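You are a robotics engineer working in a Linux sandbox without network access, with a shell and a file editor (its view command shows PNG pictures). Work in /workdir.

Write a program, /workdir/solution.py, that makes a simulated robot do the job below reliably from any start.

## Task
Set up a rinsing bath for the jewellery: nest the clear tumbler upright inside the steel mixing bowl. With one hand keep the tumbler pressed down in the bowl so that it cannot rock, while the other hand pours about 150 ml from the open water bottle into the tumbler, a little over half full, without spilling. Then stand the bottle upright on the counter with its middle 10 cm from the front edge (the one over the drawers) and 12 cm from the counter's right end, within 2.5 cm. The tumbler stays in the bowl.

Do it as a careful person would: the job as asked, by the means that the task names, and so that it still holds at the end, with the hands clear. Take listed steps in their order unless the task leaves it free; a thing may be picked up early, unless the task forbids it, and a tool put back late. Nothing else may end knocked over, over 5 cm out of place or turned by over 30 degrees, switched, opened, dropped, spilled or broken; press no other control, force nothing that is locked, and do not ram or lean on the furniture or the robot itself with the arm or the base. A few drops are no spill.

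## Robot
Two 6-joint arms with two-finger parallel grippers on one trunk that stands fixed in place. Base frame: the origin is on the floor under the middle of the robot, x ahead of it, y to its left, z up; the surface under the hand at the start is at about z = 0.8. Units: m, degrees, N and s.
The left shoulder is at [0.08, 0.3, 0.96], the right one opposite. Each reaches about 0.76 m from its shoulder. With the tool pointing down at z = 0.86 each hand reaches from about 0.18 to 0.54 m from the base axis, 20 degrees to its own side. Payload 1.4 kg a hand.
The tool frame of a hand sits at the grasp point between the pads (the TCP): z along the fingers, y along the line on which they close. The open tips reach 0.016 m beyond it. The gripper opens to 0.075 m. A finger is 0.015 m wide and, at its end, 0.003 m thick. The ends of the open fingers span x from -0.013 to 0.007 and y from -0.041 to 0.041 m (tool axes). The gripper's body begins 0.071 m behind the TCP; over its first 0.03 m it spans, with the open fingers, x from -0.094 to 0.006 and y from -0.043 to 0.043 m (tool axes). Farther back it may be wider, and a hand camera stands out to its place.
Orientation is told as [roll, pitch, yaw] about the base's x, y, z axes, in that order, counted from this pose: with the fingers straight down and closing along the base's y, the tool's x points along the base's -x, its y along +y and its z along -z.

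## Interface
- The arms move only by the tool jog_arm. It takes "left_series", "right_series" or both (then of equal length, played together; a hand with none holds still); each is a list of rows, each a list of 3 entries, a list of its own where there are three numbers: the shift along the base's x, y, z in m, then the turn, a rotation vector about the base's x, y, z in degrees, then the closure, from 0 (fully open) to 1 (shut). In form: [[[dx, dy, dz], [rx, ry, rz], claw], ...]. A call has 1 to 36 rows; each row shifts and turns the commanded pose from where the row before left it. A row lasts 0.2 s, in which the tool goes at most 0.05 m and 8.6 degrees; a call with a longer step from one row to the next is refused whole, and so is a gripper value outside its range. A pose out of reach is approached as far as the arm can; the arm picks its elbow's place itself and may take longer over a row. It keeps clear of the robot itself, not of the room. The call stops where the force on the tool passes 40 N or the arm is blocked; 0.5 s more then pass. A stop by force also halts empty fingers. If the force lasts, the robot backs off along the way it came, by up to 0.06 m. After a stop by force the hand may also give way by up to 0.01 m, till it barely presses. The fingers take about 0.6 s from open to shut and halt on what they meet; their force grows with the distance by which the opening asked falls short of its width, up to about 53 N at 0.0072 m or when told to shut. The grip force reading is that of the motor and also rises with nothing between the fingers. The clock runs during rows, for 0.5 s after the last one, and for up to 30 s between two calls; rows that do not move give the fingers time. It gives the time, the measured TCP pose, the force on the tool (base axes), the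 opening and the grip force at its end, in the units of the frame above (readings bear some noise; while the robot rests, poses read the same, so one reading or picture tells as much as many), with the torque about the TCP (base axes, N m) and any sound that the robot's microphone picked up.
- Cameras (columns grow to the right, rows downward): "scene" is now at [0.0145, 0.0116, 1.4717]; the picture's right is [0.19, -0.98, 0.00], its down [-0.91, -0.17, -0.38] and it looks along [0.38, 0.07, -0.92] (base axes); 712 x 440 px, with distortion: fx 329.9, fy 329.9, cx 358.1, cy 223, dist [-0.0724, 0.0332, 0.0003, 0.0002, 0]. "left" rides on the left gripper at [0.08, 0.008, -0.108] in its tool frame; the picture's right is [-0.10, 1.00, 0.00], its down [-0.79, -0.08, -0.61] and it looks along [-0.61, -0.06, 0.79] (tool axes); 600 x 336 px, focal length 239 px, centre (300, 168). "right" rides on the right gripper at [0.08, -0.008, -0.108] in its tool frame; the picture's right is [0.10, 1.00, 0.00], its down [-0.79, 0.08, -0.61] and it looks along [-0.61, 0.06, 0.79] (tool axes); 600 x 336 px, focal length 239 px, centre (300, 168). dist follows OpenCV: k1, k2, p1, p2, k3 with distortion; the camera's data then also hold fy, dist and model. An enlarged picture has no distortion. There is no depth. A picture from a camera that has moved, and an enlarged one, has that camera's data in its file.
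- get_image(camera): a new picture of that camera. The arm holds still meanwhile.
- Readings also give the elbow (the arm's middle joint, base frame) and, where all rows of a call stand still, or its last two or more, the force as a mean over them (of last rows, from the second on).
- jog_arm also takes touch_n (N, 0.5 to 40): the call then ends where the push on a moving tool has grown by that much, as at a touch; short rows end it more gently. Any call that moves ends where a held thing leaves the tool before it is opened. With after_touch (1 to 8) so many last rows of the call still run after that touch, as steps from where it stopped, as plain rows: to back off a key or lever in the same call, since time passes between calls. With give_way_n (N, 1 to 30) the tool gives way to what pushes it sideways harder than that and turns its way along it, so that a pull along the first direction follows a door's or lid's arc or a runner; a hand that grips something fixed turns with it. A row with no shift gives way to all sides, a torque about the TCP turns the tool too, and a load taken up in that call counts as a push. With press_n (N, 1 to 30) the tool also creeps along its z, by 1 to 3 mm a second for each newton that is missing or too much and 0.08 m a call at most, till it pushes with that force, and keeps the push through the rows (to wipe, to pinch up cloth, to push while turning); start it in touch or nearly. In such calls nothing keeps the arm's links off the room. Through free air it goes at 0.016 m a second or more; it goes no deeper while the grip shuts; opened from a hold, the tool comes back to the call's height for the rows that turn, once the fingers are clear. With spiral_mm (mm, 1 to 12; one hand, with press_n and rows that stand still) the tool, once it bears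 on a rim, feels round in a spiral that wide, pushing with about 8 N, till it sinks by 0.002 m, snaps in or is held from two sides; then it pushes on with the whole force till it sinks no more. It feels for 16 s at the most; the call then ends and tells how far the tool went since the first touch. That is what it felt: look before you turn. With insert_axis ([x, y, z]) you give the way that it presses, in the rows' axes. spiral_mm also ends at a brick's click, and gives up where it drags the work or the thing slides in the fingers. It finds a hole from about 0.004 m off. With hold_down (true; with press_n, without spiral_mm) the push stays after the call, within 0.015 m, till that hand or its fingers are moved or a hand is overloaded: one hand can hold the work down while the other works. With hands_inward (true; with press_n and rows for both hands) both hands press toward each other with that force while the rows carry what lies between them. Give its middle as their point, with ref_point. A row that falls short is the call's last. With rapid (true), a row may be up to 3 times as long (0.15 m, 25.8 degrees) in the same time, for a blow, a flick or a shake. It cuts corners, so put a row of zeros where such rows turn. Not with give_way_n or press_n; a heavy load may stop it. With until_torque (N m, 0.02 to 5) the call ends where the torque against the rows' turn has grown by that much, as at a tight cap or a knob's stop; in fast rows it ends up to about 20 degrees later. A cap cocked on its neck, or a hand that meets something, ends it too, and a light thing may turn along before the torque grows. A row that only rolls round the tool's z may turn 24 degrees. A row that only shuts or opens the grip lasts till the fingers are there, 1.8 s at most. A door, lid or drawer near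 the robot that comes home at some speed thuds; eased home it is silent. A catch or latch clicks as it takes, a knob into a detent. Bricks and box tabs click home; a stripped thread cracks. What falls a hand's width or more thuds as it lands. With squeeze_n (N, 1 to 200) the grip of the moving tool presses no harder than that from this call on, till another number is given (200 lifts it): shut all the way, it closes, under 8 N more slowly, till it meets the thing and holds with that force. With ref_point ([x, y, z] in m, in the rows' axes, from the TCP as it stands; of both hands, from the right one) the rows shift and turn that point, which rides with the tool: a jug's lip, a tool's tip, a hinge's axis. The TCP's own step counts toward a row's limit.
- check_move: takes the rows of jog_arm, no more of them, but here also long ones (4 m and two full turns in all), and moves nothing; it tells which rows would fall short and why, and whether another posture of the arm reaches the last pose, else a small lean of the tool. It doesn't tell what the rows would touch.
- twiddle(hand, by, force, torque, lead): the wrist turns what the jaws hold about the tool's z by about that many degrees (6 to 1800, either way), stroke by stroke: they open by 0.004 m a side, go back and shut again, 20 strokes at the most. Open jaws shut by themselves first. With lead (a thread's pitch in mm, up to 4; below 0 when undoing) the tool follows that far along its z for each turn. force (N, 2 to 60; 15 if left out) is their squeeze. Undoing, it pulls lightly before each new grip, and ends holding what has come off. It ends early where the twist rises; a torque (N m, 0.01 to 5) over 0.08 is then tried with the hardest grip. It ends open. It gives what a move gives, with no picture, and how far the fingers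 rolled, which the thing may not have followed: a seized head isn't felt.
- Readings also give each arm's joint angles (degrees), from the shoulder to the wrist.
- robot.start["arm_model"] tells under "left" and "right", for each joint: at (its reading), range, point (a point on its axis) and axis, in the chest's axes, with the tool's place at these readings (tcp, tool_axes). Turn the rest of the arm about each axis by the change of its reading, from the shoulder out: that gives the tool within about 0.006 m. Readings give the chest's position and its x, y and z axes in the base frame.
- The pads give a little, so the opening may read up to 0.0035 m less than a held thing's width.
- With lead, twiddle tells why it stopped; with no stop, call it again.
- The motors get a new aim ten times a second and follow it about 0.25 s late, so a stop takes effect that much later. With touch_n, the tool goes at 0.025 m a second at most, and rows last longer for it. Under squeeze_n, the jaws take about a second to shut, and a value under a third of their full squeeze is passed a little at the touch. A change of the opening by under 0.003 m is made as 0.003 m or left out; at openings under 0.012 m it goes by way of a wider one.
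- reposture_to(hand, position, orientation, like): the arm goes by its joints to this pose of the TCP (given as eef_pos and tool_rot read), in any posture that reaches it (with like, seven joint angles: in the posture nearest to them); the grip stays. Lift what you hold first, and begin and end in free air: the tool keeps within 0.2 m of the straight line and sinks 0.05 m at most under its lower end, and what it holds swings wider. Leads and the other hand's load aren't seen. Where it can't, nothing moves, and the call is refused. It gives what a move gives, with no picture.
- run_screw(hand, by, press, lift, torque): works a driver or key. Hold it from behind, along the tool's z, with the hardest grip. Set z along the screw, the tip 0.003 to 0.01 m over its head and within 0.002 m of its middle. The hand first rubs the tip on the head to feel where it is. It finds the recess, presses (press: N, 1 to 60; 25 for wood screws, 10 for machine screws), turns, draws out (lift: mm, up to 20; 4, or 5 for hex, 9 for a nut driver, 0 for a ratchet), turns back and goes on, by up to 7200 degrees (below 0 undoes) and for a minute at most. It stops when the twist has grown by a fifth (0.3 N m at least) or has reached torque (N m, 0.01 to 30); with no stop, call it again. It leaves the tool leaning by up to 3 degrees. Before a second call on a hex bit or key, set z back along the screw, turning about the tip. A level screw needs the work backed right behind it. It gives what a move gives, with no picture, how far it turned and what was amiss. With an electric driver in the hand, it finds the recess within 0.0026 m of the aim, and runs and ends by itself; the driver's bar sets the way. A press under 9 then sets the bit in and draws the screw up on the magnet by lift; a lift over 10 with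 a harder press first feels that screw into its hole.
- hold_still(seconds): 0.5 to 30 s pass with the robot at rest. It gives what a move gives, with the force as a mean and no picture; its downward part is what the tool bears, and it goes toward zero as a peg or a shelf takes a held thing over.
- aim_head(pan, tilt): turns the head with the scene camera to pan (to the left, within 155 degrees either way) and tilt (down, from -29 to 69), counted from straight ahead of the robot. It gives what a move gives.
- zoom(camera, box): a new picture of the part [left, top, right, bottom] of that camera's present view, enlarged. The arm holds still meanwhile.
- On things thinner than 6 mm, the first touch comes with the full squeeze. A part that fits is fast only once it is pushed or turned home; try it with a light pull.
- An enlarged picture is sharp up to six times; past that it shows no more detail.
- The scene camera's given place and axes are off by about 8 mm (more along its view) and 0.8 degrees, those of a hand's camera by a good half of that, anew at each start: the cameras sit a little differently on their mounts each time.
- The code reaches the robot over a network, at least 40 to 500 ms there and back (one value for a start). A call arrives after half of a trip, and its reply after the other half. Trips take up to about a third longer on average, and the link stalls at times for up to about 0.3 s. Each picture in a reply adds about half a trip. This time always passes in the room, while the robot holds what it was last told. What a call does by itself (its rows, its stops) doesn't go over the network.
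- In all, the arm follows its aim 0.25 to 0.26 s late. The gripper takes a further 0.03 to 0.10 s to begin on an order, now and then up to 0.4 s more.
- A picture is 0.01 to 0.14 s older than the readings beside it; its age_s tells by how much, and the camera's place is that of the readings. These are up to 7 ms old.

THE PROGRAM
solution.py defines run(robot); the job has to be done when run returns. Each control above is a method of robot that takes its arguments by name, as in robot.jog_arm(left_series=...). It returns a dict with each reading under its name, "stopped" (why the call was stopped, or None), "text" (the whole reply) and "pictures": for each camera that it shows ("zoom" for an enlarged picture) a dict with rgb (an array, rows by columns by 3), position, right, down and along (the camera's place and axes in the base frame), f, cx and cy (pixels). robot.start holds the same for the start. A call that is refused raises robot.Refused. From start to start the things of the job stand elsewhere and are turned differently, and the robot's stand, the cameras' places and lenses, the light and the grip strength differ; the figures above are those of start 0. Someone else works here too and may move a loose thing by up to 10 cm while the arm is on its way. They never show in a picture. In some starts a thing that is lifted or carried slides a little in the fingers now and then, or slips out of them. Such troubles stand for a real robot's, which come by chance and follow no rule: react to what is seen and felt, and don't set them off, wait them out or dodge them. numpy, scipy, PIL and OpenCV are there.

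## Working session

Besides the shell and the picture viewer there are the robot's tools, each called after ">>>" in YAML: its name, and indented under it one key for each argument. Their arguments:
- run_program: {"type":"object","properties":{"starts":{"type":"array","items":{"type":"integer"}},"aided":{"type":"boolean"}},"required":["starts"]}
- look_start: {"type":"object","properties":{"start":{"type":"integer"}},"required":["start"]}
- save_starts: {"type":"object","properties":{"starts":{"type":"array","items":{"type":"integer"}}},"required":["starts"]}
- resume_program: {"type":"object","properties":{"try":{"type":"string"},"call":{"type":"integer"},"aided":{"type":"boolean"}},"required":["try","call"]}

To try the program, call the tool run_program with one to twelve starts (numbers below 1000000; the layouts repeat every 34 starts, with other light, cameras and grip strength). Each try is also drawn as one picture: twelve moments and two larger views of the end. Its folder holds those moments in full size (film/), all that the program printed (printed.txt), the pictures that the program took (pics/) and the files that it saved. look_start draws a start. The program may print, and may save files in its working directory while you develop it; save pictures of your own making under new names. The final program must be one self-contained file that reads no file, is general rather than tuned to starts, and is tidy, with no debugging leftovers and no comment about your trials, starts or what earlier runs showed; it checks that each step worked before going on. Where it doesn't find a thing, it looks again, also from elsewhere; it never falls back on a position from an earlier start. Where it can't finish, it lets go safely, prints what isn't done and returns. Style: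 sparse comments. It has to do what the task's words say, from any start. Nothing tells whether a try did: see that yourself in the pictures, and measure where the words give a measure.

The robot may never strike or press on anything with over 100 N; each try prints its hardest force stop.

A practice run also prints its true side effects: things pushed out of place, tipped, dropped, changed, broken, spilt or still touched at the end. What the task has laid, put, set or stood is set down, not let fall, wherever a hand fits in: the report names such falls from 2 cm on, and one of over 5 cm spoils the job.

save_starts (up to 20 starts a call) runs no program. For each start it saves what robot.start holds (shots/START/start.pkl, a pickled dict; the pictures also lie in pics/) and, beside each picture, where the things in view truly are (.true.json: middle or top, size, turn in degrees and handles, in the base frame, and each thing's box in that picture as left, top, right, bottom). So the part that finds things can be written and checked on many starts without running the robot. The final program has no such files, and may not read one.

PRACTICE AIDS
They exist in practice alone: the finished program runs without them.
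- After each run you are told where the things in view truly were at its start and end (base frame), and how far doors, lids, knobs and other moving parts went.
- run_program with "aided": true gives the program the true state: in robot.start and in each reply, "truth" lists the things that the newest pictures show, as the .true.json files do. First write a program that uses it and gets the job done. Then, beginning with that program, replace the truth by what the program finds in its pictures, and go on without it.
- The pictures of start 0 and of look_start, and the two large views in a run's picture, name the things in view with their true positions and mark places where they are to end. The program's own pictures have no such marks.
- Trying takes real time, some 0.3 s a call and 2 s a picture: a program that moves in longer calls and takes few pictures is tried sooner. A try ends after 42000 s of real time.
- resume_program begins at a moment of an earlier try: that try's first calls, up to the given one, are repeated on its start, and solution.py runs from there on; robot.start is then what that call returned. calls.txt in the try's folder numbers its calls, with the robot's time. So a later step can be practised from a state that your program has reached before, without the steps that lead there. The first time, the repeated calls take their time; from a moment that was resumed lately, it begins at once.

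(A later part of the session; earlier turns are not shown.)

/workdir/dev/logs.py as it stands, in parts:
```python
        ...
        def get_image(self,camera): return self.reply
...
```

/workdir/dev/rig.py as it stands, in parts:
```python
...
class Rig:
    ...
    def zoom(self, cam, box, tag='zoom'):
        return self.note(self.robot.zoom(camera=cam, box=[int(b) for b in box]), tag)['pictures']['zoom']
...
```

```bash
cd /workdir; cat src/a_kin.py; cat src/c_arm.py
```

```text
"""Nest the tumbler in the bowl, pour 150 ml into it while it is held down, and stand the bottle at its place."""
import contextlib
import copy

import cv2
import numpy as np
from scipy.ndimage import maximum_filter
from scipy.optimize import least_squares, minimize
from scipy.spatial.transform import Rotation as Rot

UP = np.array([0.0, 0.0, 1.0])
TOOL_DOWN = np.diag([-1.0, 1.0, -1.0])
COUNTER, CLEAR = 0.8, 1.07


class Stuck(Exception):
    pass


def turn(axis, degrees):
    return Rot.from_rotvec(degrees * np.asarray(axis, float), degrees=True).as_matrix()


def rotvec(R):
    return Rot.from_matrix(R).as_rotvec(degrees=True)


def unit(v):
    return v / np.linalg.norm(v)


def heading(degrees):
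    return np.array([np.cos(np.radians(degrees)), np.sin(np.radians(degrees)), 0.0])


def bearing(v):
    return np.degrees(np.arctan2(v[1], v[0]))


def apart(a, b):
    return np.hypot(a[0] - b[0], a[1] - b[1])


def attitude(azimuth, lean):
    """Tool axes with the fingers leaning out from straight down (0) toward level (90)."""
    return turn(UP, azimuth) @ turn([0, 1, 0], -lean) @ TOOL_DOWN


class Chain:
    """An arm's kinematics. Its joints are azimuth, shoulder, elbow, wrist pitch, swing and roll, in degrees."""
    SHOULDER, UPPER, FORE, BEND, WRIST = 0.02, 0.264, 0.2522, 13.76, 0.074
    HAND = np.array([0.044, 0, 0.1663])
    LOW, HIGH = np.array([-140, -85, 20, -85, -85, -112]), np.array([140, 115, 170, 85, 85, 112])
    STIFFNESS = np.radians([80, 80, 80, 10, 10, 10])

    def __init__(self, base):
        self.base = np.array(base, float)

    def forward(self, q):
        pitch = q[1] + q[2] + q[3]
        slant = np.radians([q[1], q[1] + q[2] - self.BEND, pitch])
        links = np.array([self.UPPER, self.FORE, self.WRIST])
        knuckle = self.base + (self.SHOULDER + links @ np.sin(slant)) * heading(q[0]) + links @ np.cos(slant) * UP
        R = attitude(q[0], 180 - pitch) @ turn([1, 0, 0], q[4]) @ turn(UP, q[5])
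        return knuckle + R @ self.HAND, R

    def inverse(self, p, R, margin=0):
        knuckle = p - R @ self.HAND - self.base
        azimuth = bearing(knuckle)
        out = heading(azimuth)
        pitch = np.degrees(np.arctan2(R[:, 2] @ out, R[2, 2])) % 360
        local = attitude(azimuth, 180 - pitch).T @ R
        swing, roll = np.degrees([np.arctan2(-local[1, 2], local[2, 2]), np.arctan2(-local[0, 1], local[0, 0])])
        r = knuckle @ out - self.SHOULDER - self.WRIST * np.sin(np.radians(pitch))
        h = knuckle[2] - self.WRIST * np.cos(np.radians(pitch))
        c = (r * r + h * h - self.UPPER ** 2 - self.FORE ** 2) / (2 * self.UPPER * self.FORE)
        if abs(c) > 1:
            return None
        fold = np.arccos(c)
        upper = np.degrees(np.arctan2(r, h) - np.arctan2(self.FORE * np.sin(fold), self.UPPER + self.FORE * c))
        elbow = np.degrees(fold) + self.BEND
        q = np.array([azimuth, upper, elbow, pitch - upper - elbow, swing, roll])
        return q if np.all((q >= self.LOW + margin) & (q <= self.HIGH - margin)) else None

    def give(self, q, place):
        """How far the soft joints yield to one newton of weight at this place in the tool frame."""
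        def height(angles):
            p, R = self.forward(angles)
            return (p + R @ place)[2]
        level = height(q)
        return np.array([level - height(q + 0.01 * e) for e in np.eye(6)]) / np.radians(0.01) / self.STIFFNESS


def eased(n):
    u = np.linspace(0, 1, n + 1)[1:]
    return u - np.sin(2 * np.pi * u) / (2 * np.pi) * min(1, 8 / n)


def between(a, b, u):
    return a[0] + u * (b[0] - a[0]), turn(rotvec(b[1] @ a[1].T), u) @ a[1]


def glide(a, b, speed, spin):
    """Poses on a straight way, one for each row, with a soft start and end."""
    seconds = max(np.linalg.norm(b[0] - a[0]) / speed, np.linalg.norm(rotvec(b[1] @ a[1].T)) / spin)
    return [between(a, b, u) for u in eased(2 + int(seconds / 0.2))]


class Hand:
    """An arm with its camera. Its poses are true ones, as far as the pictures tell them from the readings."""
    PIVOT = np.array([0.04, 0.0, -0.1])
    OPEN = 0.075

    def __init__(self, robot, side, readings):
        self.robot, self.side, self.readings, self.other = robot, side, readings, None
        model = robot.start['arm_model'][side]['point']
        self.chain = Chain(np.add(robot.start['chest position'], [model[0][0], model[0][1], model[1][2]]))
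        self.aim = p, R = self.read()
        self.listed_mount = R.T @ (np.array(robot.start['pictures'][side]['position']) - p)
        self.mount, self.skew = self.listed_mount, np.eye(3)
        self.claw, self.weight, self.load_at, self.way = 0.0, 0.0, np.zeros(3), np.zeros(6)

    @property
    def width(self):
        return self.readings[self.side + '_gripper_width']

    def read(self):
        angles = self.readings[self.side + '_tool_rot']
        return np.array(self.readings[self.side + '_eef_pos']), Rot.from_euler('xyz', angles, degrees=True).as_matrix() @ TOOL_DOWN

    def true(self, p, R):
        return p + R @ (self.PIVOT - self.skew @ self.PIVOT), R @ self.skew

    def pose(self):
        return self.true(*self.read())

    def solve(self, p, R, margin=0):
        R = R @ self.skew.T
        return self.chain.inverse(p - R @ (self.PIVOT - self.skew @ self.PIVOT), R, margin)

    def reaches(self, poses, margin=3):
        return all(self.solve(*pose, margin) is not None for pose in poses)

    def nearest(self, p, R):
        """This pose, leaning out or in only as far as the wrist needs; failing that, as near as the joints go."""
        axis = heading(bearing(p - self.chain.base) + 90)
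        for lean in sorted(range(-60, 61), key=abs):
            if self.reaches([(p, turn(axis, lean) @ R)], 1):
                return p, turn(axis, lean) @ R
        q = self.solve(p, R, -45)
        return (p, R) if q is None else self.true(*self.chain.forward(np.clip(q, Chain.LOW + 1, Chain.HIGH - 1)))

    def joints(self, pose=None):
        q = self.chain.inverse(*self.read(), -5) if pose is None else self.solve(*pose, -2)
        if q is None:
            raise Stuck(f'the {self.side} hand cannot reach its place')
        return q

    def lead(self, q, weight):
        """How far the aim has to lie off the joints, against their friction and the load."""
        reach = apart(self.chain.forward(q)[0], self.chain.base)
        lead = np.array([0.18, 1.35 * reach, 0.38, 0.38, 0.16, 0.2]) * (1 + 0.06 * max(weight, 0)) * self.way
        return lead - weight * self.chain.give(q, self.load_at) if weight else lead

    def lag(self):
        aim = self.chain.inverse(*self.aim, -30)
        return self.lead(self.joints(), self.weight) if aim is None else aim - self.joints()

    def send(self, poses, rest=1, **options):
        """Jog through these commanded poses. The robot keeps its aim between calls, so it is tracked here."""
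        aims = [self.aim]
        for pose in poses:
            last = aims[-1]
            n = 1 + int(max(np.linalg.norm(pose[0] - last[0]) / 0.048, np.linalg.norm(rotvec(pose[1] @ last[1].T)) / 8.4))
            aims += [between(last, pose, (k + 1) / n) for k in range(n)]
        aims += [aims[-1]] * rest
        for i in range(0, len(aims) - 1, 36):
            part = aims[i:i + 37]
            rows = [[(b[0] - a[0]).tolist(), rotvec(b[1] @ a[1].T).tolist(), self.claw] for a, b in zip(part, part[1:])]
            reply = self.robot.jog_arm(**{self.side + '_series': rows}, **options)
            self.readings.update(reply)
            self.aim = part[-1]
            if reply['stopped']:
                # A stop sets the aims of both hands to where they are, which also ends a press.
                for hand in (self, self.other):
                    hand.aim, hand.weight = hand.read(), max(hand.weight, 0)
                raise Stuck(f'the {self.side} hand was stopped: {reply["stopped"]}')
            if 'out of reach' in reply['text']:
                self.anchor()

    def anchor(self):
        """Reckon the robot's aim anew from where the hand has come to rest."""
        q = self.joints()
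        self.aim = self.chain.forward(q + self.lead(q, self.weight))

    def follow(self, path, weight=None, rest=1):
        """Run along a path of joint angles; the load may change on the way. What the lead does not explain fades out."""
        path = [self.joints()] + list(path)
        weight = self.weight if weight is None else weight
        extra = self.lag() - self.lead(path[0], self.weight)
        limit, memory = (2.5, 40) if weight > 0 else (0.8, 2)
        kept, aims = np.clip(extra, -limit, limit), []
        for k, q in enumerate(path[1:], 1):
            u = k / (len(path) - 1)
            self.way = np.clip(self.way + (q - path[k - 1]) / 0.12, -1, 1)
            rest_of_lag = kept * np.exp(-np.abs(q - path[0]) / memory) + (extra - kept) * (1 - u)
            aims.append(self.chain.forward(q + self.lead(q, self.weight + u * (weight - self.weight)) + rest_of_lag))
        self.weight = weight
        self.send(aims, rest)

    def line(self, pose, speed=0.08, spin=25, **how):
        self.follow([self.joints(step) for step in glide(self.pose(), pose, speed, spin)], **how)

    def go(self, pose, within=0.002, **how):
        """A straight move with corrections. Returns how far off the hand ended."""
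        self.line(pose, **how)
        for k in range(4):
            p, R = self.pose()
            short, askew = np.linalg.norm(p - pose[0]), np.linalg.norm(rotvec(R @ pose[1].T))
            if k == 3 or short < within and askew < 400 * within:
                note('      go', k, short * 1000, askew)
                return short
            self.line(pose)

    def sweep(self, pose):
        """A move in free air, by the joints."""
        start, end = self.joints(), self.joints(pose)
        self.follow([start + u * (end - start) for u in eased(3 + int(np.abs(end - start).max() / 3))])
        note('      swept', np.linalg.norm(self.pose()[0] - pose[0]) * 1000, np.abs(self.joints() - end).max())
        if np.linalg.norm(self.pose()[0] - pose[0]) > 0.012:
            self.anchor()

    def rise(self, z):
        p, R = self.pose()
        lift = max(z - p[2], 0)
        self.follow([self.joints(self.nearest(p + u * lift * UP, R)) for u in eased(3 + int(lift / 0.015))])

    def bear(self, weight):
        """Take up or put off a load, or press (below zero), without leaving the pose."""
        self.follow([self.joints()] * (3 + int(2 * abs(weight - self.weight))), weight)

    def heft(self):
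        """A rough weight of the load, from how the joints lag."""
        q = self.joints()
        give = self.chain.give(q, self.load_at)
        return max((self.lead(q, 0) - self.lag()) @ give / (give @ give), 0.01)

    def lightened(self):
        return self.heft() < 0.72 * self.weight

    def weigh(self, aim, strokes=12):
        """The load in newtons, from how the hand sags and tips. Strokes from both sides cancel the joints' friction."""
        loads = []
        for sign in [1, -1] * (strokes // 2):
            start, far = self.chain.inverse(*self.aim, -30), aim + sign * np.array([0, 2, 2, 2.5, 0, 0])
            self.send([self.chain.forward(a + u * (b - a)) for a, b in ((start, far), (far, aim)) for u in eased(5)], 2)
            self.way = -sign * np.array([0, 1, 1, 1, 0, 0])
            q = self.joints()
            give = self.chain.give(q, self.load_at)
            for gauge in (self.chain.give(q, np.zeros(3)) * self.chain.STIFFNESS, np.array([0, 1, 1, 1, 0, 0])):
                loads.append(gauge @ (q - aim) / (gauge @ give))
        self.weight = np.mean(loads)
        note('    weigh', np.mean(loads[::2]), np.mean(loads[1::2]))
        return self.weight

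    def holds(self, thinnest, thickest):
        return self.claw == 1 and thinnest < self.width < thickest

    def grip(self, width, **options):
        self.claw = float(np.clip(1 - width / self.OPEN, 0, 1))
        self.send([], 3, **options)
        return self.width

    def picture(self, box=None):
        reply = self.robot.get_image(camera=self.side) if box is None else self.robot.zoom(camera=self.side, box=box)
        view = View(reply['pictures'][self.side if box is None else 'zoom'])
        view.read, view.width = self.read(), self.width
        view.lens = view.axes @ view.read[1]
        return view

    def own_view(self):
        """A picture with its camera given in the tool frame."""
        view = self.picture()
        view.eye, view.axes = self.mount, view.lens
        return view

    def place_camera(self, view):
        tcp, tool = self.true(*view.read)
        view.eye, view.axes = tcp + tool @ self.mount, view.lens @ tool.T
        hide_gripper(view, tcp, tool, view.width)

    def level(self, views, reach, firmness):
        """Correct the tool's axes by the straight edges of the room."""
        for view in views:
            self.place_camera(view)
        scores = [squareness(view) for view in views]

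        def score(turns, blur=0.0):
            return sum(s(turns, blur) for s in scores) - firmness * (turns ** 2).sum(-1)
        grid = lattice(*[around(reach, 1.25)] * 3)
        twist, _ = climb(score, grid[np.argmax(score(grid, 0.01))], 0.6)
        self.skew = self.skew @ turn(twist @ views[0].lens, 1)
        for view in views:
            self.place_camera(view)

    def calibrate(self, views):
        """Find from pictures of the open fingers and the room where the camera sits and how the tool truly points."""
        scores = [finger_fit(view, self.listed_mount) for view in views]

        def score(shifts):
            return sum(s(shifts) for s in scores)
        grid = lattice(*[around(0.014, 0.002)] * 3)
        self.mount = self.listed_mount + climb(score, grid[np.argmax(score(grid))], 0.001)[0]
        self.level(views, 8.75, 0.2)

    def look(self):
        view = self.picture()
        self.level([view], 2.5, 8)
        return view

    def close_up(self, view, target, radius):
        """An enlarged picture of a target in a view that has just been taken."""
        size = np.array(view.grey.shape[::-1])
        half = np.clip(view.f * radius / np.linalg.norm(target - view.eye), 30, size[1] / 2 - 1) * size / size[1]
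        middle = np.clip(view.project(target), half, size - half)
        close = self.picture([int(v) for v in np.r_[middle - half, middle + half]])
        self.place_camera(close)
        return close

    def face(self, target, distance, lean):
        """Look at a target from about this far, so that it shows below the fingers."""
        azimuth = bearing(target - self.chain.base)
        for lean in range(lean, 70, 2):
            R = attitude(azimuth, lean)
            pose = target - distance * attitude(azimuth, lean + 19)[:, 2] - R @ self.mount, R
            if self.reaches([pose]):
                self.sweep(pose)
                return self.look()
        raise Stuck(f'the {self.side} hand cannot get a view')

    def watch(self, target):
        """Look at a target from high up by the shoulder, so that it shows between the fingers."""
        azimuth = bearing(target - self.chain.base)
        self.sweep((self.chain.base * [1, 1, 0] + 0.21 * heading(azimuth) + CLEAR * UP, attitude(azimuth, 18)))
        return self.look()
```

```bash
cd /workdir; cat src/b_see.py
```

```text
FINGER = np.array([[-0.043, 0, -0.04], [-0.0068, 0, 0.014], [0.006, 0, 0.016], [0.006, 0.003, 0.016],
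                   [0.006, 0.008, -0.0115], [0.006, 0.0191, -0.038]])


def lattice(*spans):
    return np.stack(np.meshgrid(*spans, indexing='ij'), -1).reshape(-1, len(spans))


def around(reach, step):
    n = int(round(reach / step))
    return np.arange(-n, n + 1) * step


def climb(score, start, step):
    """The nearest maximum of a score that takes many guesses at once."""
    best, step = np.array(start, float), np.array(step, float) * np.ones(len(start))
    moves = lattice(*[[0, -1, 1]] * len(best))
    halvings = 0
    for _ in range(60):
        values = score(best + moves * step)
        k = np.argmax(values)
        best = best + moves[k] * step
        if k == 0:
            step, halvings = step / 2, halvings + 1
            if halvings == 4:
                break
    return best, values[k]


def sample(image, pixels):
    flat = pixels.reshape(-1, pixels.shape[-2], 2).astype(np.float32)
    values = np.concatenate([cv2.remap(image, flat[i:i + 30000], None, cv2.INTER_LINEAR) for i in range(0, len(flat), 30000)])
    return values.reshape(pixels.shape[:-1] + image.shape[2:])


def slopes(image, blur):
    smooth = cv2.GaussianBlur(image.astype(np.float32), (0, 0), blur)
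    return cv2.Scharr(smooth, cv2.CV_32F, 1, 0) / 32, cv2.Scharr(smooth, cv2.CV_32F, 0, 1) / 32


class View:
    """One picture with its camera. The rows of `axes` are the picture's right, down and along."""

    def __init__(self, picture):
        self.rgb = np.ascontiguousarray(picture['rgb'])
        self.eye = np.array(picture['position'], float)
        self.axes = Rot.from_matrix(np.array([picture[k] for k in ('right', 'down', 'along')], float)).as_matrix()
        self.f, self.middle = float(picture['f']), np.array([picture['cx'], picture['cy']], float)
        self.grey = cv2.cvtColor(self.rgb, cv2.COLOR_RGB2GRAY)
        self.free = np.ones(self.grey.shape, np.float32)
        self.maps = {}

    def project(self, points):
        d = (np.asarray(points) - self.eye) @ self.axes.T
        return self.middle + self.f * d[..., :2] / np.maximum(d[..., 2:], 1e-3)

    def trace(self, points, tangents):
        pixels = self.project(points)
        way = self.project(points + 1e-4 * tangents) - pixels
        return pixels, way / (np.linalg.norm(way, axis=-1, keepdims=True) + 1e-9)

    def rays(self, pixels):
        xy = (np.asarray(pixels, float) - self.middle) / self.f
        return np.concatenate([xy, np.ones(xy.shape[:-1] + (1,))], -1) @ self.axes

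    def on_level(self, pixels, z):
        d = self.rays(pixels)
        return self.eye + d * ((z - self.eye[2]) / d[..., 2:])

    def hide(self, points, margin=3):
        hull = cv2.convexHull(np.clip(self.project(points), -5000, 5000).astype(np.int32))
        cv2.fillConvexPoly(self.free, hull, 0)
        cv2.polylines(self.free, [hull], True, 0, 2 * margin + 1)
        self.maps = {}

    def yellowness(self):
        r, g, b = self.rgb.astype(np.float32).transpose(2, 0, 1)
        return (np.minimum(r, 1.3 * g) - b - 2 * np.maximum(g - r, 0)) / (r + 40)

    def layers(self, blur, floor):
        """Per pixel: edge direction as a doubled angle scaled by its strength, yellowness, and whether it is in view."""
        if (blur, floor) not in self.maps:
            gx, gy = slopes(60 * np.log(self.grey + 40.0), 0.6)
            xx, yy, xy = (cv2.GaussianBlur(m, (0, 0), blur) for m in (gx * gx, gy * gy, gx * gy))
            energy = xx + yy + 1e-6
            gain = 1 / np.sqrt(energy * (energy + floor ** 2))
            yellow = np.clip(2.5 * self.yellowness() - 0.4, 0, 1)
            layers = [(yy - xx) * gain, -2 * xy * gain, cv2.GaussianBlur(yellow, (0, 0), blur), np.ones_like(yellow)]
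            self.maps[blur, floor] = np.dstack(layers) * self.free[..., None]
        return self.maps[blur, floor]


class Shape:
    """The outline of a round thing, from rings (height, radius, arc, weight) and sides (two heights and radii, weight)."""

    def __init__(self, rings, sides=(), yellow=None):
        rows = []
        for h, r, arc, weight in list(rings) + ([yellow] if yellow else []):
            n = int(arc / 10)
            rows += [(h, r, a, 0, 0, weight / n, (h, r, arc, weight) == yellow) for a in np.radians((np.arange(n) + 0.5) * 10 - arc / 2)]
        for h0, r0, h1, r1, weight in sides:
            rows += [(h0 + u * (h1 - h0), r0 + u * (r1 - r0), 0, side, (r1 - r0) / (h1 - h0), weight / 16, 0)
                     for u in np.linspace(0, 1, 8) for side in (-1, 1)]
        self.h, self.r, self.angle, self.side, self.slope, self.weight, self.yellow = np.array(rows, float).T
        self.weight /= self.weight.sum()

    def outline(self, foot, eye, axis=UP):
        foot = np.asarray(foot)[..., None, :]
        axis = np.broadcast_to(np.asarray(axis)[..., None, :], foot.shape)
        rise = ((eye - foot) * axis).sum(-1)
        toward = eye - foot - rise[..., None] * axis
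        distance = np.linalg.norm(toward, axis=-1) + 1e-9
        toward = toward / distance[..., None]
        across = np.cross(axis, toward)
        graze = np.arccos(np.clip((self.r - self.slope * (self.h - rise)) / distance, -1, 1))
        angle = (self.angle + self.side * graze)[..., None]
        radial = np.cos(angle) * toward + np.sin(angle) * across
        tangents = np.where(self.side[:, None] == 0, np.cos(angle) * across - np.sin(angle) * toward, axis + self.slope[:, None] * radial)
        return foot + self.h[:, None] * axis + self.r[:, None] * radial, tangents

    def match(self, view, foot, axis=UP, blur=1.0, floor=4.0, needed=0.7):
        pixels, way = view.trace(*self.outline(foot, view.eye, axis))
        c, s, yellow, seen = np.moveaxis(sample(view.layers(blur, floor), pixels), -1, 0)
        along = c * (way[..., 0] ** 2 - way[..., 1] ** 2) + s * 2 * way[..., 0] * way[..., 1]
        return np.where(self.yellow > 0, yellow, along) @ self.weight / np.maximum(seen @ self.weight, needed)


COLLAR_HEIGHT, COLLAR_RADIUS = 0.196, 0.0156
ML_PER_METRE, DRY_HEIGHT = 3600, 0.0073
# How far the colour of the counter's top seems to reach beyond its front edge and its end.
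FRINGE = np.array([0.008, 0.002, 0.0])
TUMBLER = Shape([(0.091, 0.039, 360, 3)], [(0.015, 0.036, 0.085, 0.0395, 1)])
FLANKS = Shape([], [(0.058, 0.032, 0.071, 0.032, 1), (0.072, 0.032, 0.085, 0.032, 1)])
BOWL = Shape([(0.069, 0.079, 360, 3), (0.069, 0.0845, 360, 1)])
BOWL_CLOSE_BY = Shape([(0.069, 0.0845, 360, 1)])
BOTTLE = Shape([(0.057, 0.032, 140, 1), (0.107, 0.032, 140, 1)],
               [(0.058, 0.032, 0.106, 0.032, 1.5), (0.145, 0.0285, 0.178, 0.017, 0.7)], (COLLAR_HEIGHT, 0.016, 240, 2))


def lines_of(view, shortest=16):
    found = cv2.createLineSegmentDetector().detect(view.grey)[0]
    ends = np.zeros((0, 2, 2)) if found is None else found.reshape(-1, 2, 2).astype(float)
    ends = ends[np.linalg.norm(ends[:, 1] - ends[:, 0], axis=1) > shortest]
    return ends[sample(view.free, ends.mean(1)[None])[0] > 0.5] if len(ends) else ends


def squareness(view):
    """A score for small turns of the camera (about its own axes): how many straight edges then run along the room's axes."""
    ends = lines_of(view)
    length = np.linalg.norm(ends[:, 1] - ends[:, 0], axis=1)
    a, b = view.rays(ends[:, 0]), view.rays(ends[:, 1])
    normal, middle = (m / np.linalg.norm(m, axis=1)[:, None] for m in (np.cross(a, b), a + b))
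    leverage = np.maximum(np.sqrt(1 - middle ** 2), 0.15)
    axes = view.axes.copy()

    def score(turns, blur=0.0):
        turned = np.einsum('kij,nj->kni', Rot.from_rotvec(turns @ axes, degrees=True).as_matrix(), normal)
        off = (np.abs(turned) / leverage).min(-1)
        return np.exp(-0.5 * off ** 2 / ((0.004 + 0.35 / length) ** 2 + blur ** 2)) @ np.sqrt(length)
    return score


def finger_fit(view, mount):
    """A score for shifts of the camera on its mount: how well the fingers' dark outline then lies on the picture's."""
    points, tangents = [], []
    for side in (-1, 1):
        knots = (FINGER + [0, view.width / 2, 0]) * [1, side, 1]
        for a, b, n in zip(knots, knots[1:], (14, 4, 2, 6, 12)):
            points += [a + (b - a) * (k + 0.5) / n for k in range(n)]
            tangents += [side * unit(b - a)] * n
    points, tangents = np.array(points) - mount, np.array(tangents)
    gradient = np.dstack(slopes(np.log(view.rgb.max(2) + 15.0), 1.0))
    own = copy.copy(view)
    own.eye, own.axes = np.zeros(3), view.lens

    def score(shifts):
        pixels, way = own.trace(points - shifts[:, None], tangents)
        g = sample(gradient, pixels)
        return np.tanh((g[..., 0] * way[..., 1] - g[..., 1] * way[..., 0]) / 0.3).mean(-1)
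    return score


def hide_gripper(view, tcp, tool, width):
    half = width / 2
    for side in (-1, 1):
        finger = np.array([[0.007, half, 0.017], [0.007, half + 0.004, 0.017], [-0.008, half, 0.016], [-0.07, half, -0.066],
                           [0.007, half, -0.066], [0.007, half + 0.02, -0.038], [0.007, half + 0.031, -0.06], [-0.02, half + 0.03, -0.075]])
        view.hide(tcp + finger * [1, side, 1] @ tool.T)
    body = lattice([0.008, -0.02], [-max(half + 0.03, 0.05), max(half + 0.03, 0.05)], [-0.058, -0.095])
    view.hide(tcp + body @ tool.T)


def search(views, shape, low, high, avoid=None):
    """Where the shape stands best in all the views together, as refined in the view that shows it best."""
    xs, ys = (np.arange(a, b, 0.004) for a, b in zip(low, high))
    grid = lattice(xs, ys, [COUNTER])
    maps = [np.concatenate([shape.match(view, grid[i:i + 4000], blur=1.8, floor=1.5) for i in range(0, len(grid), 4000)]) for view in views]
    total = sum(maximum_filter(np.maximum(m, 0).reshape(len(xs), -1), 5).ravel() ** 2 for m in maps)
    if avoid:
        distance = apart(grid.T, avoid[0])
        total[(distance >= avoid[1]) & (distance < avoid[2])] = 0
    near = np.linalg.norm(grid - grid[np.argmax(total)], axis=1) < 0.02
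    return max((refine(view, shape, grid[near][np.argmax(m[near])], 0.004) for view, m in zip(views, maps)), key=lambda fit: fit[1])


def refine(view, shape, guess, reach, axis=UP):
    """The shape's foot within some reach of a guess, and how well it fits there."""
    def score(feet, **how):
        return shape.match(view, feet, axis, **how) - 0.02 * ((feet[:, 2] - guess[2]) / 0.008) ** 2
    grid = guess + lattice(around(reach, 0.002), around(reach, 0.002), around(0.01, 0.002))
    rough = score(grid, blur=1.8, floor=1.5)
    return max((climb(score, grid[k], 0.002) for k in np.argsort(-rough)[:4]), key=lambda fit: fit[1])


def refine_leaning(view, shape, guess, reach, height):
    """As refine, for a tall thing that may show a little askew. It is placed by its point at this height."""
    axes = [turn(heading(bearing(guess - view.eye)), lean) @ UP for lean in (0, -1.5, 1.5, -3, 3)]
    fits = [(*refine(view, shape, guess + height * (UP - axis), reach, axis), axis) for axis in axes]
    foot, score, axis = max(fits, key=lambda fit: fit[1])
    return foot + height * (axis - UP), score


def find_water(view, guess):
    """The millilitres in the tumbler, from where its near wall turns darker and bluer; None if no such line shows."""
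    grid = guess + lattice(*[around(0.008, 0.001)] * 3)
    rough = TUMBLER.match(view, grid, blur=4, floor=2) - 0.02 * (np.linalg.norm(grid - guess, axis=1) / 0.008) ** 2
    foot, fit = climb(lambda feet: TUMBLER.match(view, feet, blur=2.5, floor=2), grid[np.argmax(rough)], 0.0006)
    heights, facing = np.arange(0.036, 0.076, 0.0005), bearing(view.eye - foot)
    wall = np.array([[foot + h * UP + (0.0335 + 0.04 * h) * heading(facing + a) for a in around(50, 2)] for h in heights])
    logs = sample(cv2.GaussianBlur(np.log(view.rgb.astype(np.float32) + 15), (0, 0), 1.2), view.project(wall))
    step = logs[:-6] - logs[6:]
    darker, bluer = np.median(step.mean(2), 1), 3 * np.median(step[..., 0] - step[..., 2], 1)
    k = np.argmax(np.convolve(darker + bluer, [1, 2, 3, 2, 1], 'same'))
    note('    water', fit, darker[k], bluer[k], heights[k + 3] * 1000, *(foot - guess) * 1000)
    return ML_PER_METRE * (heights[k + 3] - DRY_HEIGHT) if fit > 0.4 and min(darker[k], bluer[k]) > 0.045 else None


def find_collar(view, guess, axis):
    """The middle of the yellow ring on the bottle's neck, from the outline of its near half."""
    scale = view.f / np.linalg.norm(guess - view.eye)
    window = np.linalg.norm(np.dstack(np.indices(view.grey.shape)[::-1]) - view.project(guess), axis=-1) < 0.05 * scale
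    yellow = cv2.GaussianBlur(view.yellowness(), (0, 0), 0.00035 * scale) * window
    if not window.any() or yellow.max() < 0.3:
        return None
    level = 0.65 * max(np.percentile(yellow[window], 80), 0) + 0.35 * yellow.max()
    _, labels, stats, middles = cv2.connectedComponentsWithStats((yellow > level).astype(np.uint8))
    areas = np.r_[0, stats[1:, cv2.CC_STAT_AREA]]
    parts = (areas > 0.05 * areas.max()) & (np.linalg.norm(middles - middles[np.argmax(areas)], axis=1) < 0.032 * scale)
    pixels = np.argwhere(parts[labels])[:, ::-1]
    angles = np.radians(bearing(view.trace(guess, -axis)[1]) + around(90, 10))
    ways = np.array([np.cos(angles), np.sin(angles)])
    extents = (pixels @ ways).max(0) + 0.5
    across = unit(np.cross(axis, guess - view.eye))
    ring = np.array([h * axis + COLLAR_RADIUS * turn(axis, a) @ across for a in range(0, 360, 5) for h in (-0.0018, 0.0018)])

    def misfit(middle):
        return ((view.project(middle + ring) @ ways).max(0) - extents) / scale
    fit = least_squares(misfit, guess, loss='soft_l1', f_scale=0.0003, x_scale=0.01)
    return fit.x if np.abs(fit.fun).mean() < 0.0008 and np.linalg.norm(fit.x - guess) < 0.045 else None


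def find_corner(views, inside):
    """The counter's front right corner, from where the colour of its top ends; `inside` is a place on that top."""
    xs, ys = np.arange(0.15, inside[0] + 0.2, 0.002), np.arange(-0.75, inside[1] + 0.25, 0.002)
    plane = lattice(xs, ys, [COUNTER]).reshape(len(xs), len(ys), 3)
    tops, seens = [], []
    for view in views:
        logs = np.log(cv2.GaussianBlur(view.rgb.astype(np.float32), (0, 0), 0.8) + 10)
        tint, seen = np.moveaxis(sample(np.dstack([logs[..., 2] - logs[..., 0], view.free]), view.project(plane)), -1, 0)
        near = (seen > 0.99) & (np.abs(plane[..., 0] - inside[0]) < 0.06) & (np.abs(plane[..., 1] - inside[1]) < 0.2)
        if near.sum() > 500:
            tops.append(np.exp(-0.5 * ((tint - np.median(tint[near])) / 0.06) ** 2))
            seens.append(seen > 0.99)
    if not tops:
        return None

    def onset(top, seen):
        both = seen[:, 4:] & seen[:, :-4]
        count = both.sum((0, 2))
        rise = np.convolve(((top[:, 4:] - top[:, :-4]) * both).sum((0, 2)) / np.maximum(count, 30), [0.25, 0.5, 0.25], 'same')
        return np.argmax(rise) + 2, rise.max()
    top, seen = np.array(tops), np.array(seens)
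    i, front = onset(top[:, xs < inside[0]][:, :, ys > inside[1] - 0.25], seen[:, xs < inside[0]][:, :, ys > inside[1] - 0.25])
    j, end = onset(*(m[:, i + 5:i + 100][:, :, ys < inside[1]].transpose(0, 2, 1) for m in (top, seen)))
    return np.array([xs[i], ys[j], COUNTER]) + FRINGE if min(front, end) > 0.25 else None


class Label:
    """The look of the held bottle's label, which later tells how it has slid between the pads. All in the tool frame.

    A slip is a shift along the bottle, one along the fingers, a turn about the line on which they close,
    a turn about the bottle's axis and a shift across the fingers."""
    STEP = np.array([0.001, 0.001, 1, 2, 0.001])
    COARSE, FINE = 2.5, 0.8

    def __init__(self, view, foot, frame):
        self.foot, self.frame = foot, frame
        grid = lattice([0], around(0.005, 0.00025), [0], [0], around(0.003, 0.00025))
        self.zero = grid[np.argmax(self.flank_fit(view)(grid) - (grid[:, 1] / 0.02) ** 2)]
        facing = bearing((view.eye - foot) @ frame)
        self.points = {blur: np.array([h * UP + 0.032 * heading(facing + a) for h in np.arange(0.055, 0.109, rise) for a in around(44, arc)])
                       for blur, rise, arc in ((self.COARSE, 0.0025, 8), (self.FINE, 0.001, 3))}
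        self.patterns = {blur: self.unroller(view, blur)(self.zero[None])[0] for blur in self.points}

    def poses(self, slips):
        turns = Rot.from_rotvec(slips[:, 2:3] * [0, 1, 0], degrees=True).as_matrix()
        return np.einsum('nij,nj->ni', turns, self.foot + slips[:, [1, 4, 0]] @ self.frame.T), turns @ self.frame

    def hold(self, slip):
        """The bottle's foot and axes after a slip."""
        (foot,), (frame,) = self.poses(slip[None] * [1, 1, 1, 0, 0])
        return foot, frame

    def flank_fit(self, view):
        edges = np.linalg.norm(slopes(np.log(view.rgb.astype(np.float32) + 15), 0.8)[0], axis=2)

        def score(slips):
            feet, frames = self.poses(slips)
            return np.tanh(sample(edges, view.project(FLANKS.outline(feet, view.eye, frames[..., 2])[0])) / 0.4).mean(-1)
        return score

    def unroller(self, view, blur):
        logs = np.log(view.rgb.astype(np.float32) + 15)
        grey, green = logs.mean(2), logs[..., 1] - (logs[..., 0] + logs[..., 2]) / 2
        features = cv2.GaussianBlur(np.dstack([green, grey - cv2.GaussianBlur(grey, (0, 0), 3 * blur)]), (0, 0), blur)

        def unroll(slips):
            feet, frames = self.poses(slips)
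            frames = frames @ Rot.from_rotvec(slips[:, 3:4] * UP, degrees=True).as_matrix()
            values = sample(features, view.project(feet[:, None] + self.points[blur] @ frames.transpose(0, 2, 1)))
            values -= values.mean(1, keepdims=True)
            return values / (np.linalg.norm(values, axis=1, keepdims=True) + 1e-6)
        return unroll

    def track(self, view, last):
        """The slip since the grasp, or None if the label is not seen."""
        flanks, unroll = self.flank_fit(view), {blur: self.unroller(view, blur) for blur in self.points}

        def score(slips, blur):
            return (unroll[blur](slips) * self.patterns[blur]).sum(1).mean(1) + 0.3 * flanks(slips)

        def polish(slip, blur):
            start = slip / self.STEP
            options = dict(initial_simplex=start + np.eye(6, 5, -1) * blur, xatol=0.05 * blur, fatol=1e-4)
            fit = minimize(lambda x: -score(x[None] * self.STEP, blur)[0], start, method='Nelder-Mead', options=options)
            return fit.x * self.STEP, -fit.fun
        fits = [polish(self.zero + last, self.FINE)]
        if fits[0][1] < 1.08:
            grid = self.zero + lattice(np.arange(-0.06, 0.013, 0.003), around(0.028, 0.004), around(48, 8), around(24, 12), [0])
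            rough = np.concatenate([score(part, self.COARSE) for part in np.array_split(grid, 20)])
            fits += [polish(polish(grid[k], self.COARSE)[0], self.FINE) for k in np.argsort(-rough)[:6]]
        slip, likeness = max(fits, key=lambda fit: fit[1])
        note('    label', likeness, *(slip - self.zero) * [1000, 1000, 1, 1, 1000])
        return slip - self.zero if likeness > 0.6 else None
```

```bash
cd /workdir; ls runs | tail -45; ls dev; cat dev/tail.py; d=$(ls -d runs/*016*1053* | head -1); ls $d; ls $d/pics | sed 's/^[0-9]*_//' | sort | uniq -c; tail -40 $d/calls.txt | cut -c1-160
```

```text
009_start21
009_start30
010_start14
010_start5
011_start1
011_start14
012_start14
012_start24
012_start5
013_start24
013_start31
013_start5
013_start52
014_start15
014_start2
014_start24
014_start25
014_start30
014_start31
015_start1020
015_start1023
015_start1024
015_start1026
015_start1027
015_start1028
015_start1029
015_start1030
015_start1031
015_start1032
015_start1033
015_start1036
016_start1037
016_start1038
016_start1039
016_start1040
016_start1042
016_start1043
016_start1046
016_start1047
016_start1048
016_start1049
016_start1052
016_start1053
017_start1053
018_start1040
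base.py
botlean.py
data.py
e2.py
e3.py
e4.py
e5.py
e6.py
edit.py
empty.py
f1.py
f2.py
f3.py
fill.py
fric.py
geo.py
geo2.py
geo3.py
kin.py
lab10.py
lab6.py
lab7.py
lab8.py
lab9.py
labcache.py
lev.py
lev2.py
lev3.py
levcache.py
logs.py
mock.py
mont.py
replay.py
rig.py
ruler.py
see.py
summ.py
t_kin.py
tail.py
tr.py
truecam.py
truth.py
util.py
weigh.py
x1.py


import pickle, time, traceback
_run, _log, _truth, _notes = run, [], {}, []
_names = {'bowl': ('wash bowl', .035), 'tumbler': ('tumbler', .046), 'bottle': ('water bottle', .1065)}
_f = lambda v: str(np.round(v * 1000).astype(int).tolist()).replace(', ', ',')
def _ring(seen, rim, guess, axis):
    b, t = _truth.get('water bottle'), _truth.get('tumbler')
    text = ' None' if seen is None else f' seen-rim {_f(seen - rim)} seen-guess {_f(seen - guess)}'
    if b and t:
        ring = np.array(b['centre']) + (0.196 - 0.1065) * axis
        text += f" true {_f(ring - np.array(t['centre']) - 0.046 * UP)} t{b.get('tilt')} tumbler t{t.get('tilt', 0)}"
    return text
def note(tag, *values, look=None, ring=None, top=None, level=None, fill=None, **places):
    extra = ''
    if look and _truth: look.picture()
    if top:
        foot, axis = top.bottle_pose(); axis = axis[:, 2]; guess = foot + COLLAR_HEIGHT * axis
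        v = top.left.picture(); top.left.place_camera(v)
        ring = (find_collar(v, guess + top.offset, axis), top.rim, guess, axis)
    if ring: extra = _ring(*ring)
    if fill:
        v = fill.left.picture(); fill.left.place_camera(v); fill.left.close_up(v, fill.tumbler + 0.06 * UP, 0.06)
    text = f'{len(_log) - 1} {tag} ' + ' '.join(f'{v:.2f}' if abs(v) < 10 else f'{v:.1f}' for v in values)
    for k, p in places.items():
        t = _truth.get(_names[k][0]) if k in _names else _truth.get('lid')
        if p is None: text += f' {k} None'
        elif t:
            true = np.array(t['centre']) - ([0, 0, _names[k][1]] if k in _names else [.21, .15, .006])
            text += f' {k}{_f(p - true)}' + (f"t{t['tilt']}" if t.get('tilt') else '')
        else: text += f' {k}@{_f(p)}'
    _notes.append(text + extra)
class _Proxy:
    def __init__(self, robot):
        self._r = robot; self.start = robot.start; self.Refused = robot.Refused; self._keep('start', {}, robot.start)
    def _keep(self, name, kw, r):
        for t in r.get('truth') or []:
            if 'centre' in t: _truth[t['name']] = t
        e = dict(r); e['pictures'] = {c: {**p, 'rgb': cv2.imencode('.png', p['rgb'])[1].tobytes()} for c, p in (r.get('pictures') or {}).items()}
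        _log.append((name, kw, e)); return r
    def __getattr__(self, name):
        return lambda **kw: self._keep(name, kw, getattr(self._r, name)(**kw))
def run(robot):
    try: _run(_Proxy(robot))
    except Exception: _notes.append(traceback.format_exc()); print(traceback.format_exc()[-300:])
    finally: pickle.dump(_log, open('log.pkl', 'wb')); open('notes.txt', 'w').write('\n'.join(_notes) + '\n')
calls.txt
film
film.png
log.pkl
notes.txt
pics
printed.txt
solution.py
     15 left.json
     15 left.png
     23 right.json
     23 right.png
      1 scene.json
      1 scene.png
      3 zoom.json
      3 zoom.png
122 326.1 s jog_arm
123 329.6 s jog_arm
124 332.9 s jog_arm
125 336.2 s jog_arm
126 339.6 s jog_arm
127 343.0 s jog_arm
128 346.4 s jog_arm
129 349.7 s jog_arm
130 353.0 s jog_arm
131 356.3 s jog_arm
132 359.7 s jog_arm
133 363.0 s jog_arm
134 363.6 s get_image
135 366.8 s jog_arm
136 368.5 s jog_arm
137 370.2 s jog_arm
138 372.0 s jog_arm
139 373.7 s jog_arm
140 375.4 s jog_arm
141 377.2 s jog_arm
142 378.7 s jog_arm
143 380.2 s jog_arm
144 380.7 s get_image
145 382.8 s jog_arm
146 388.2 s jog_arm
147 390.8 s jog_arm
148 394.1 s jog_arm
149 397.8 s jog_arm
150 404.8 s jog_arm
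151 405.2 s get_image
152 410.0 s jog_arm
153 411.7 s jog_arm
154 414.7 s jog_arm
155 416.6 s jog_arm
156 421.7 s jog_arm
157 422.1 s get_image
158 422.8 s get_image
159 423.4 s zoom
160 426.4 s jog_arm
161 430.9 s jog_arm
```

```bash
cd /workdir; cat dev/empty.py; cat dev/mock.py; cat dev/levcache.py dev/lev3.py
```

```text
import numpy as np
from scipy.spatial.transform import Rotation as Rot
def run(robot):
    R = Rot.from_euler('xyz', robot.start['left_tool_rot'], degrees=True).as_matrix() @ np.diag([-1., 1, -1])
    h = R[:, 2] * [1, 1, 0]; h /= np.linalg.norm(h)
    def go(n, d, r):
        a = robot.jog_arm(left_series=[[(np.array(d) / n).tolist(), (np.array(r) / n).tolist(), 1.0]] * n)
        print(a['left_eef_pos'], a['left_tool_rot'], a['left_gripper_width'], a['stopped'], 'out of reach' in a['text'])
    go(36, [0, 0, 0.2], [0, 0, 0]); go(36, [0.03, 0.24, 0], [0, 0, 0])
    go(36, [0, 0, 0], 60 * h); go(36, [0, 0, 0], 50 * h)
    robot.hold_still(seconds=6); robot.get_image(camera='scene')
"kinematic dry run of the job logic, vision replaced by the truth"
import sys,pickle,io,contextlib; sys.path[:0]=['/workdir/dev','/workdir']
import lib; from lib import *; from truth import layout
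import geo
from scipy.spatial import cKDTree
VT=np.array([[66,488],[70,475],[74,452],[78,411],[80,378],[82,337],[90,152],[96,40]])
class Rob:
    class Refused(Exception): pass
    def __init__(s,n): s.start=pickle.load(open(f'/workdir/shots/{n}/start.pkl','rb')); s.t=0; s.track=[]; s.aim={}; s.far=0; s.slip=np.zeros(5); s.vol=481
    def hold_still(s,seconds):
        s.vol=min(s.vol,np.interp(s.job.tilt,*VT.T)); return {}
    def jog_arm(s,squeeze_n=None,**kw):
        (k,rows),=kw.items(); side=k[:-7]; h=getattr(s.job,side); aim=s.aim.get(side,h.aim); text=''; out={}
        assert 1<=len(rows)<=36
        for d,r,c in rows:
            if np.linalg.norm(d)>.05 or np.linalg.norm(r)>8.6: raise s.Refused(f'long row {np.linalg.norm(d)} {np.linalg.norm(r)}')
        for d,r,c in rows: aim=aim[0]+d,turn(r,1)@aim[1]; s.t+=.2
        s.aim[side]=aim; s.t+=.6
        w=0.075*(1-c) if c<1 else (0.006 if side=='left' else 0.061)
        q=h.chain.inverse(*aim,-30)
        if q is None or np.any(q>h.chain.HIGH+4) or np.any(q<h.chain.LOW-4): s.far+=1; print('FAR',side,None if q is None else np.round(q))
        qa=q.copy()
        for _ in range(3): qa=q-h.lead(qa,h.weight)
        p,R=h.chain.forward(qa)
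        return {side+'_eef_pos':p,side+'_tool_rot':Rot.from_matrix(R@TOOL_DOWN).as_euler('xyz',degrees=True),side+'_gripper_width':w,'stopped':None,'text':''}
def dry(n,move=None,slip=None,seed=0,vol=481):
    rng=np.random.default_rng(seed); T=layout(n); rob=Rob(n); rob.vol=vol; K=T['corner']
    P={k:np.r_[T[m][:2],.8] for k,m in(('bowl','wash bowl'),('tumbler','tumbler'),('bottle','water bottle'))}
    moved=None
    if move:
        for _ in range(999):
            c=P[move]+rng.uniform(.06,.1)*heading(rng.uniform(0,360)); rad={'bowl':.085,'tumbler':.04,'bottle':.032}
            if K[0]+rad[move]<c[0]<K[0]+.25-rad[move] and c[1]>K[1]+.04 and all(apart(c,P[k])>rad[k]+rad[move]+.015 for k in P if k!=move) and (move!='bowl' or apart(c,K+[.1,.12,0])>.14): moved=c; break
    worst={}
    def rec(k,v,tag):
        if v<worst.get(k,(9,))[0]: worst[k]=(v,tag)
    class H(Hand):
        def picture(s,box=None): return None
        look=own_view=picture
        def calibrate(s,v): pass
        def close_up(s,*a): pass
        def weigh(s,aim,strokes=12): s.weight=rob.vol/102+.2; rob.t+=35; return s.weight
        def follow(s,path,weight=None,rest=1):
            path=list(path); job=rob.job; other=job.left if s.side=='right' else job.right
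            fn=[f.function for f in __import__('inspect').stack()[1:6] if hasattr(Job,f.function)][0]
            O=geo.arm_pts(geo.L if other.side=='left' else geo.Rr,*other.pose(),other.width)
            for q in path[::3]+path[-1:]:
                p,R=s.chain.forward(q); A=geo.arm_pts(geo.L if s.side=='left' else geo.Rr,p,R,s.width)
                if A is None or O is None: continue
                X,r=A[:2]; held=s.claw==1 and s.weight>0
                if s.side=='right' and held:
                    f,fr=job.label.hold(rob.slip); B=(geo.BP@fr.T+f)@R.T+p
                    rec('bot-left',(np.linalg.norm(B[:,None]-O[0][None],axis=2)-O[1]).min(),fn); rec('bot-tum',geo.cyl(B,0*B[:,0],P['tumbler'],.04,.896),fn); rec('bot-bowl',geo.cyl(B,0*B[:,0],P['bowl'],.085,.869),fn)
                elif not(s.side=='right' and fn in('take_bottle','free_right')): rec(s.side[0]+'-bot',(cKDTree(geo.BP+P['bottle']).query(X)[0]-r).min() if not(job.right.claw==1) else 1,fn+str(round(p[2],2)))
                rec('arms',(np.linalg.norm(X[:,None]-O[0][None],axis=2)-r[:,None]-O[1]).min(),fn+str(round(job.tilt or 0)))
                over=X[:,0]>K[0]-r
                if over.any() and fn!='survey': rec('top',(X[over,2]-r[over]).min()-.8,fn)
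                rec(s.side[0]+'-bowl',geo.cyl(X,r,P['bowl'],.085,.869),fn)
                if s.side=='right': rec('r-tum',geo.cyl(X,r,P['tumbler'],.04,.896),fn)
            super().follow(path,weight,rest)
    class Lb(Label):
        def __init__(s,v,foot,frame): s.foot,s.frame=foot,frame; rob.slip=np.zeros(5)
        def track(s,v,last):
            nonlocal slip
            if slip is not None and (rob.job.tilt or 0)>50: rob.slip=np.array(slip,float); slip=None
            return rob.slip.copy()
    class J(Job):
        def __init__(s,r): super().__init__(r); rob.job=s
        def find(s,name,hand,views):
            if seed==0:
                for _ in s.more_views(hand,[]): pass
            return P[name].copy()
        def find_again(s,name,hand,view,last):
            if name==move and moved is not None and P[name] is not moved and not done: P[name]=moved; done.append(1)
            return P[name].copy()
        def confirm(s,name,*a): return P[name].copy()
        def lower_tumbler(s): super().lower_tumbler(); P['tumbler']=s.tumbler.copy()
        def free_right(s):
            h=s.right.claw==1
            super().free_right()
        def lower_bottle(s): super().lower_bottle(); P['bottle']=s.bottle.copy()
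    done=[]
    lib.Hand=H; lib.Label=Lb; lib.Job=J; lib.find_corner=lambda *a:np.r_[K[:2],.8]; lib.find_collar=lambda v,g,a:g; lib.refine=lambda v,s,g,r:(g,1)
    rob.start['left_ft_force']=[0,0,0]
    out=io.StringIO()
    with contextlib.redirect_stdout(out): lib.run(rob)
    lib.Hand,lib.Label,lib.Job=Hand,Label,Job
    print(n,move or'',f't={rob.t:.0f} lean {rob.job.lean}',out.getvalue().replace('\n',' ')[:330],{k:(round(v*1000),t) for k,(v,t) in worst.items() if v<0.012},flush=True)
if __name__=='__main__':
    mode=sys.argv[1]
    for n in map(int,sys.argv[2:]):
        if mode=='plain': dry(n)
        elif mode=='low': dry(n,seed=1,vol=300)
        elif mode=='slip': dry(n,slip=[-.021,0,-8 if n%2 else 8,0,0],seed=1)
        else: dry(n,move=mode,seed=n+1)
import sys,os,glob; sys.path[:0]=['/workdir/dev','/workdir']
from logs import *; from lib import *
def last_views(d):
    log=load(d)
    keep=[i for i,(n,kw,e) in enumerate(log) if n in('get_image','zoom') and kw['camera']=='left']
    if log[keep[-1]][0]!='zoom' or len(log)-keep[-1]>4: return None
    class R:
        start=log[0][2]
        def get_image(s,camera): return s.reply
    r=R(); rd=dict(r.start); h=Hand(r,'left',rd); vs=[]
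    for i,(n,kw,e) in enumerate(log):
        if 'left_eef_pos' in e: rd.update(e)
        if i in keep[:3]+keep[-2:]:
            r.reply={'pictures':{'left':list(e['pictures'].values())[0]}}
            v=h.look() if i==keep[-2] else h.picture(); v.n=i; vs.append(v)
            if len(vs)==3: h.calibrate(vs)
    h.place_camera(vs[-1]); return [v.__dict__|{'maps':{}} for v in vs[-2:]]
out={}
for d in sorted(os.listdir('/workdir/runs')):
    if d[:3] in('014','015','016'):
        try: r=last_views(d)
        except Exception as e: r=None; print(d,repr(e))
        if r: out[d]=r
pickle.dump(out,open('/tmp/levels.pkl','wb')); print(list(out))
import sys,pickle; sys.path[:0]=['/workdir/dev','/workdir']
import lib; from lib import *
D=pickle.load(open('/tmp/levels.pkl','rb')); N=[]; lib.note=lambda t,*a:N.append(a)
def mk(d):
    v=View.__new__(View); v.__dict__.update(d); v.maps={}; return v
for d,(w,v) in D.items():
    w,v=mk(w),mk(v); g=v.on_level(np.array(v.grey.shape[::-1])/2,.864)-.06*UP
    f0,s0=refine(w,TUMBLER,g,.012); r=find_water(v,f0); print(d,None if r is None else round(r),np.round(N[-1][:4],2))
```

```bash
cd /workdir; grep -E "POURED|STOOD|down|over" runs/016_start1053/notes.txt runs/016_start1040/notes.txt; cat > dev/scene_test.py <<'EOF'
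import numpy as np
def run(robot):
    p = np.array(robot.start['left_eef_pos']) + [0, -0.03, -0.03]
    pic = robot.get_image(camera='scene')['pictures']['scene']
    print({k: v for k, v in pic.items() if k != 'rgb'})
    d = np.array([pic['right'], pic['down'], pic['along']]) @ (p - pic['position'])
    u, v = np.array([pic['cx'], pic['cy']]) + pic['f'] * d[:2] / d[2]
    for h in (37, 25):
        z = robot.zoom(camera='scene', box=[int(u - 1.6 * h), int(v - h), int(u + 1.6 * h), int(v + h)])['pictures']['zoom']
        print({k: v for k, v in z.items() if k != 'rgb'}, z['rgb'].shape)
EOF
cp dev/scene_test.py solution.py
```

```text
runs/016_start1053/notes.txt:29 over  tumbler@[467,-27,818]
runs/016_start1053/notes.txt:79 POURED 0.00
runs/016_start1053/notes.txt:106 POURED 113.1
runs/016_start1053/notes.txt:133 POURED 139.4
runs/016_start1053/notes.txt:145 over 0.24 bottle@[499,-280,819]
runs/016_start1053/notes.txt:146 down -2.10 1.02 -0.10 0.09 bottle@[499,-280,804]
runs/016_start1053/notes.txt:151 STOOD 4.17 1.39 -0.00
runs/016_start1040/notes.txt:43 over  tumbler@[586,-1,821]
runs/016_start1040/notes.txt:98 POURED 0.00
runs/016_start1040/notes.txt:125 POURED 53.2
runs/016_start1040/notes.txt:152 POURED 113.5
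runs/016_start1040/notes.txt:179 POURED 150.9
runs/016_start1040/notes.txt:192 over 0.22 bottle@[545,-280,827]
runs/016_start1040/notes.txt:193 down 0.39 0.13 -0.10 0.20 bottle@[545,-280,812]
runs/016_start1040/notes.txt:198 STOOD -1.43 0.89 0.00
```

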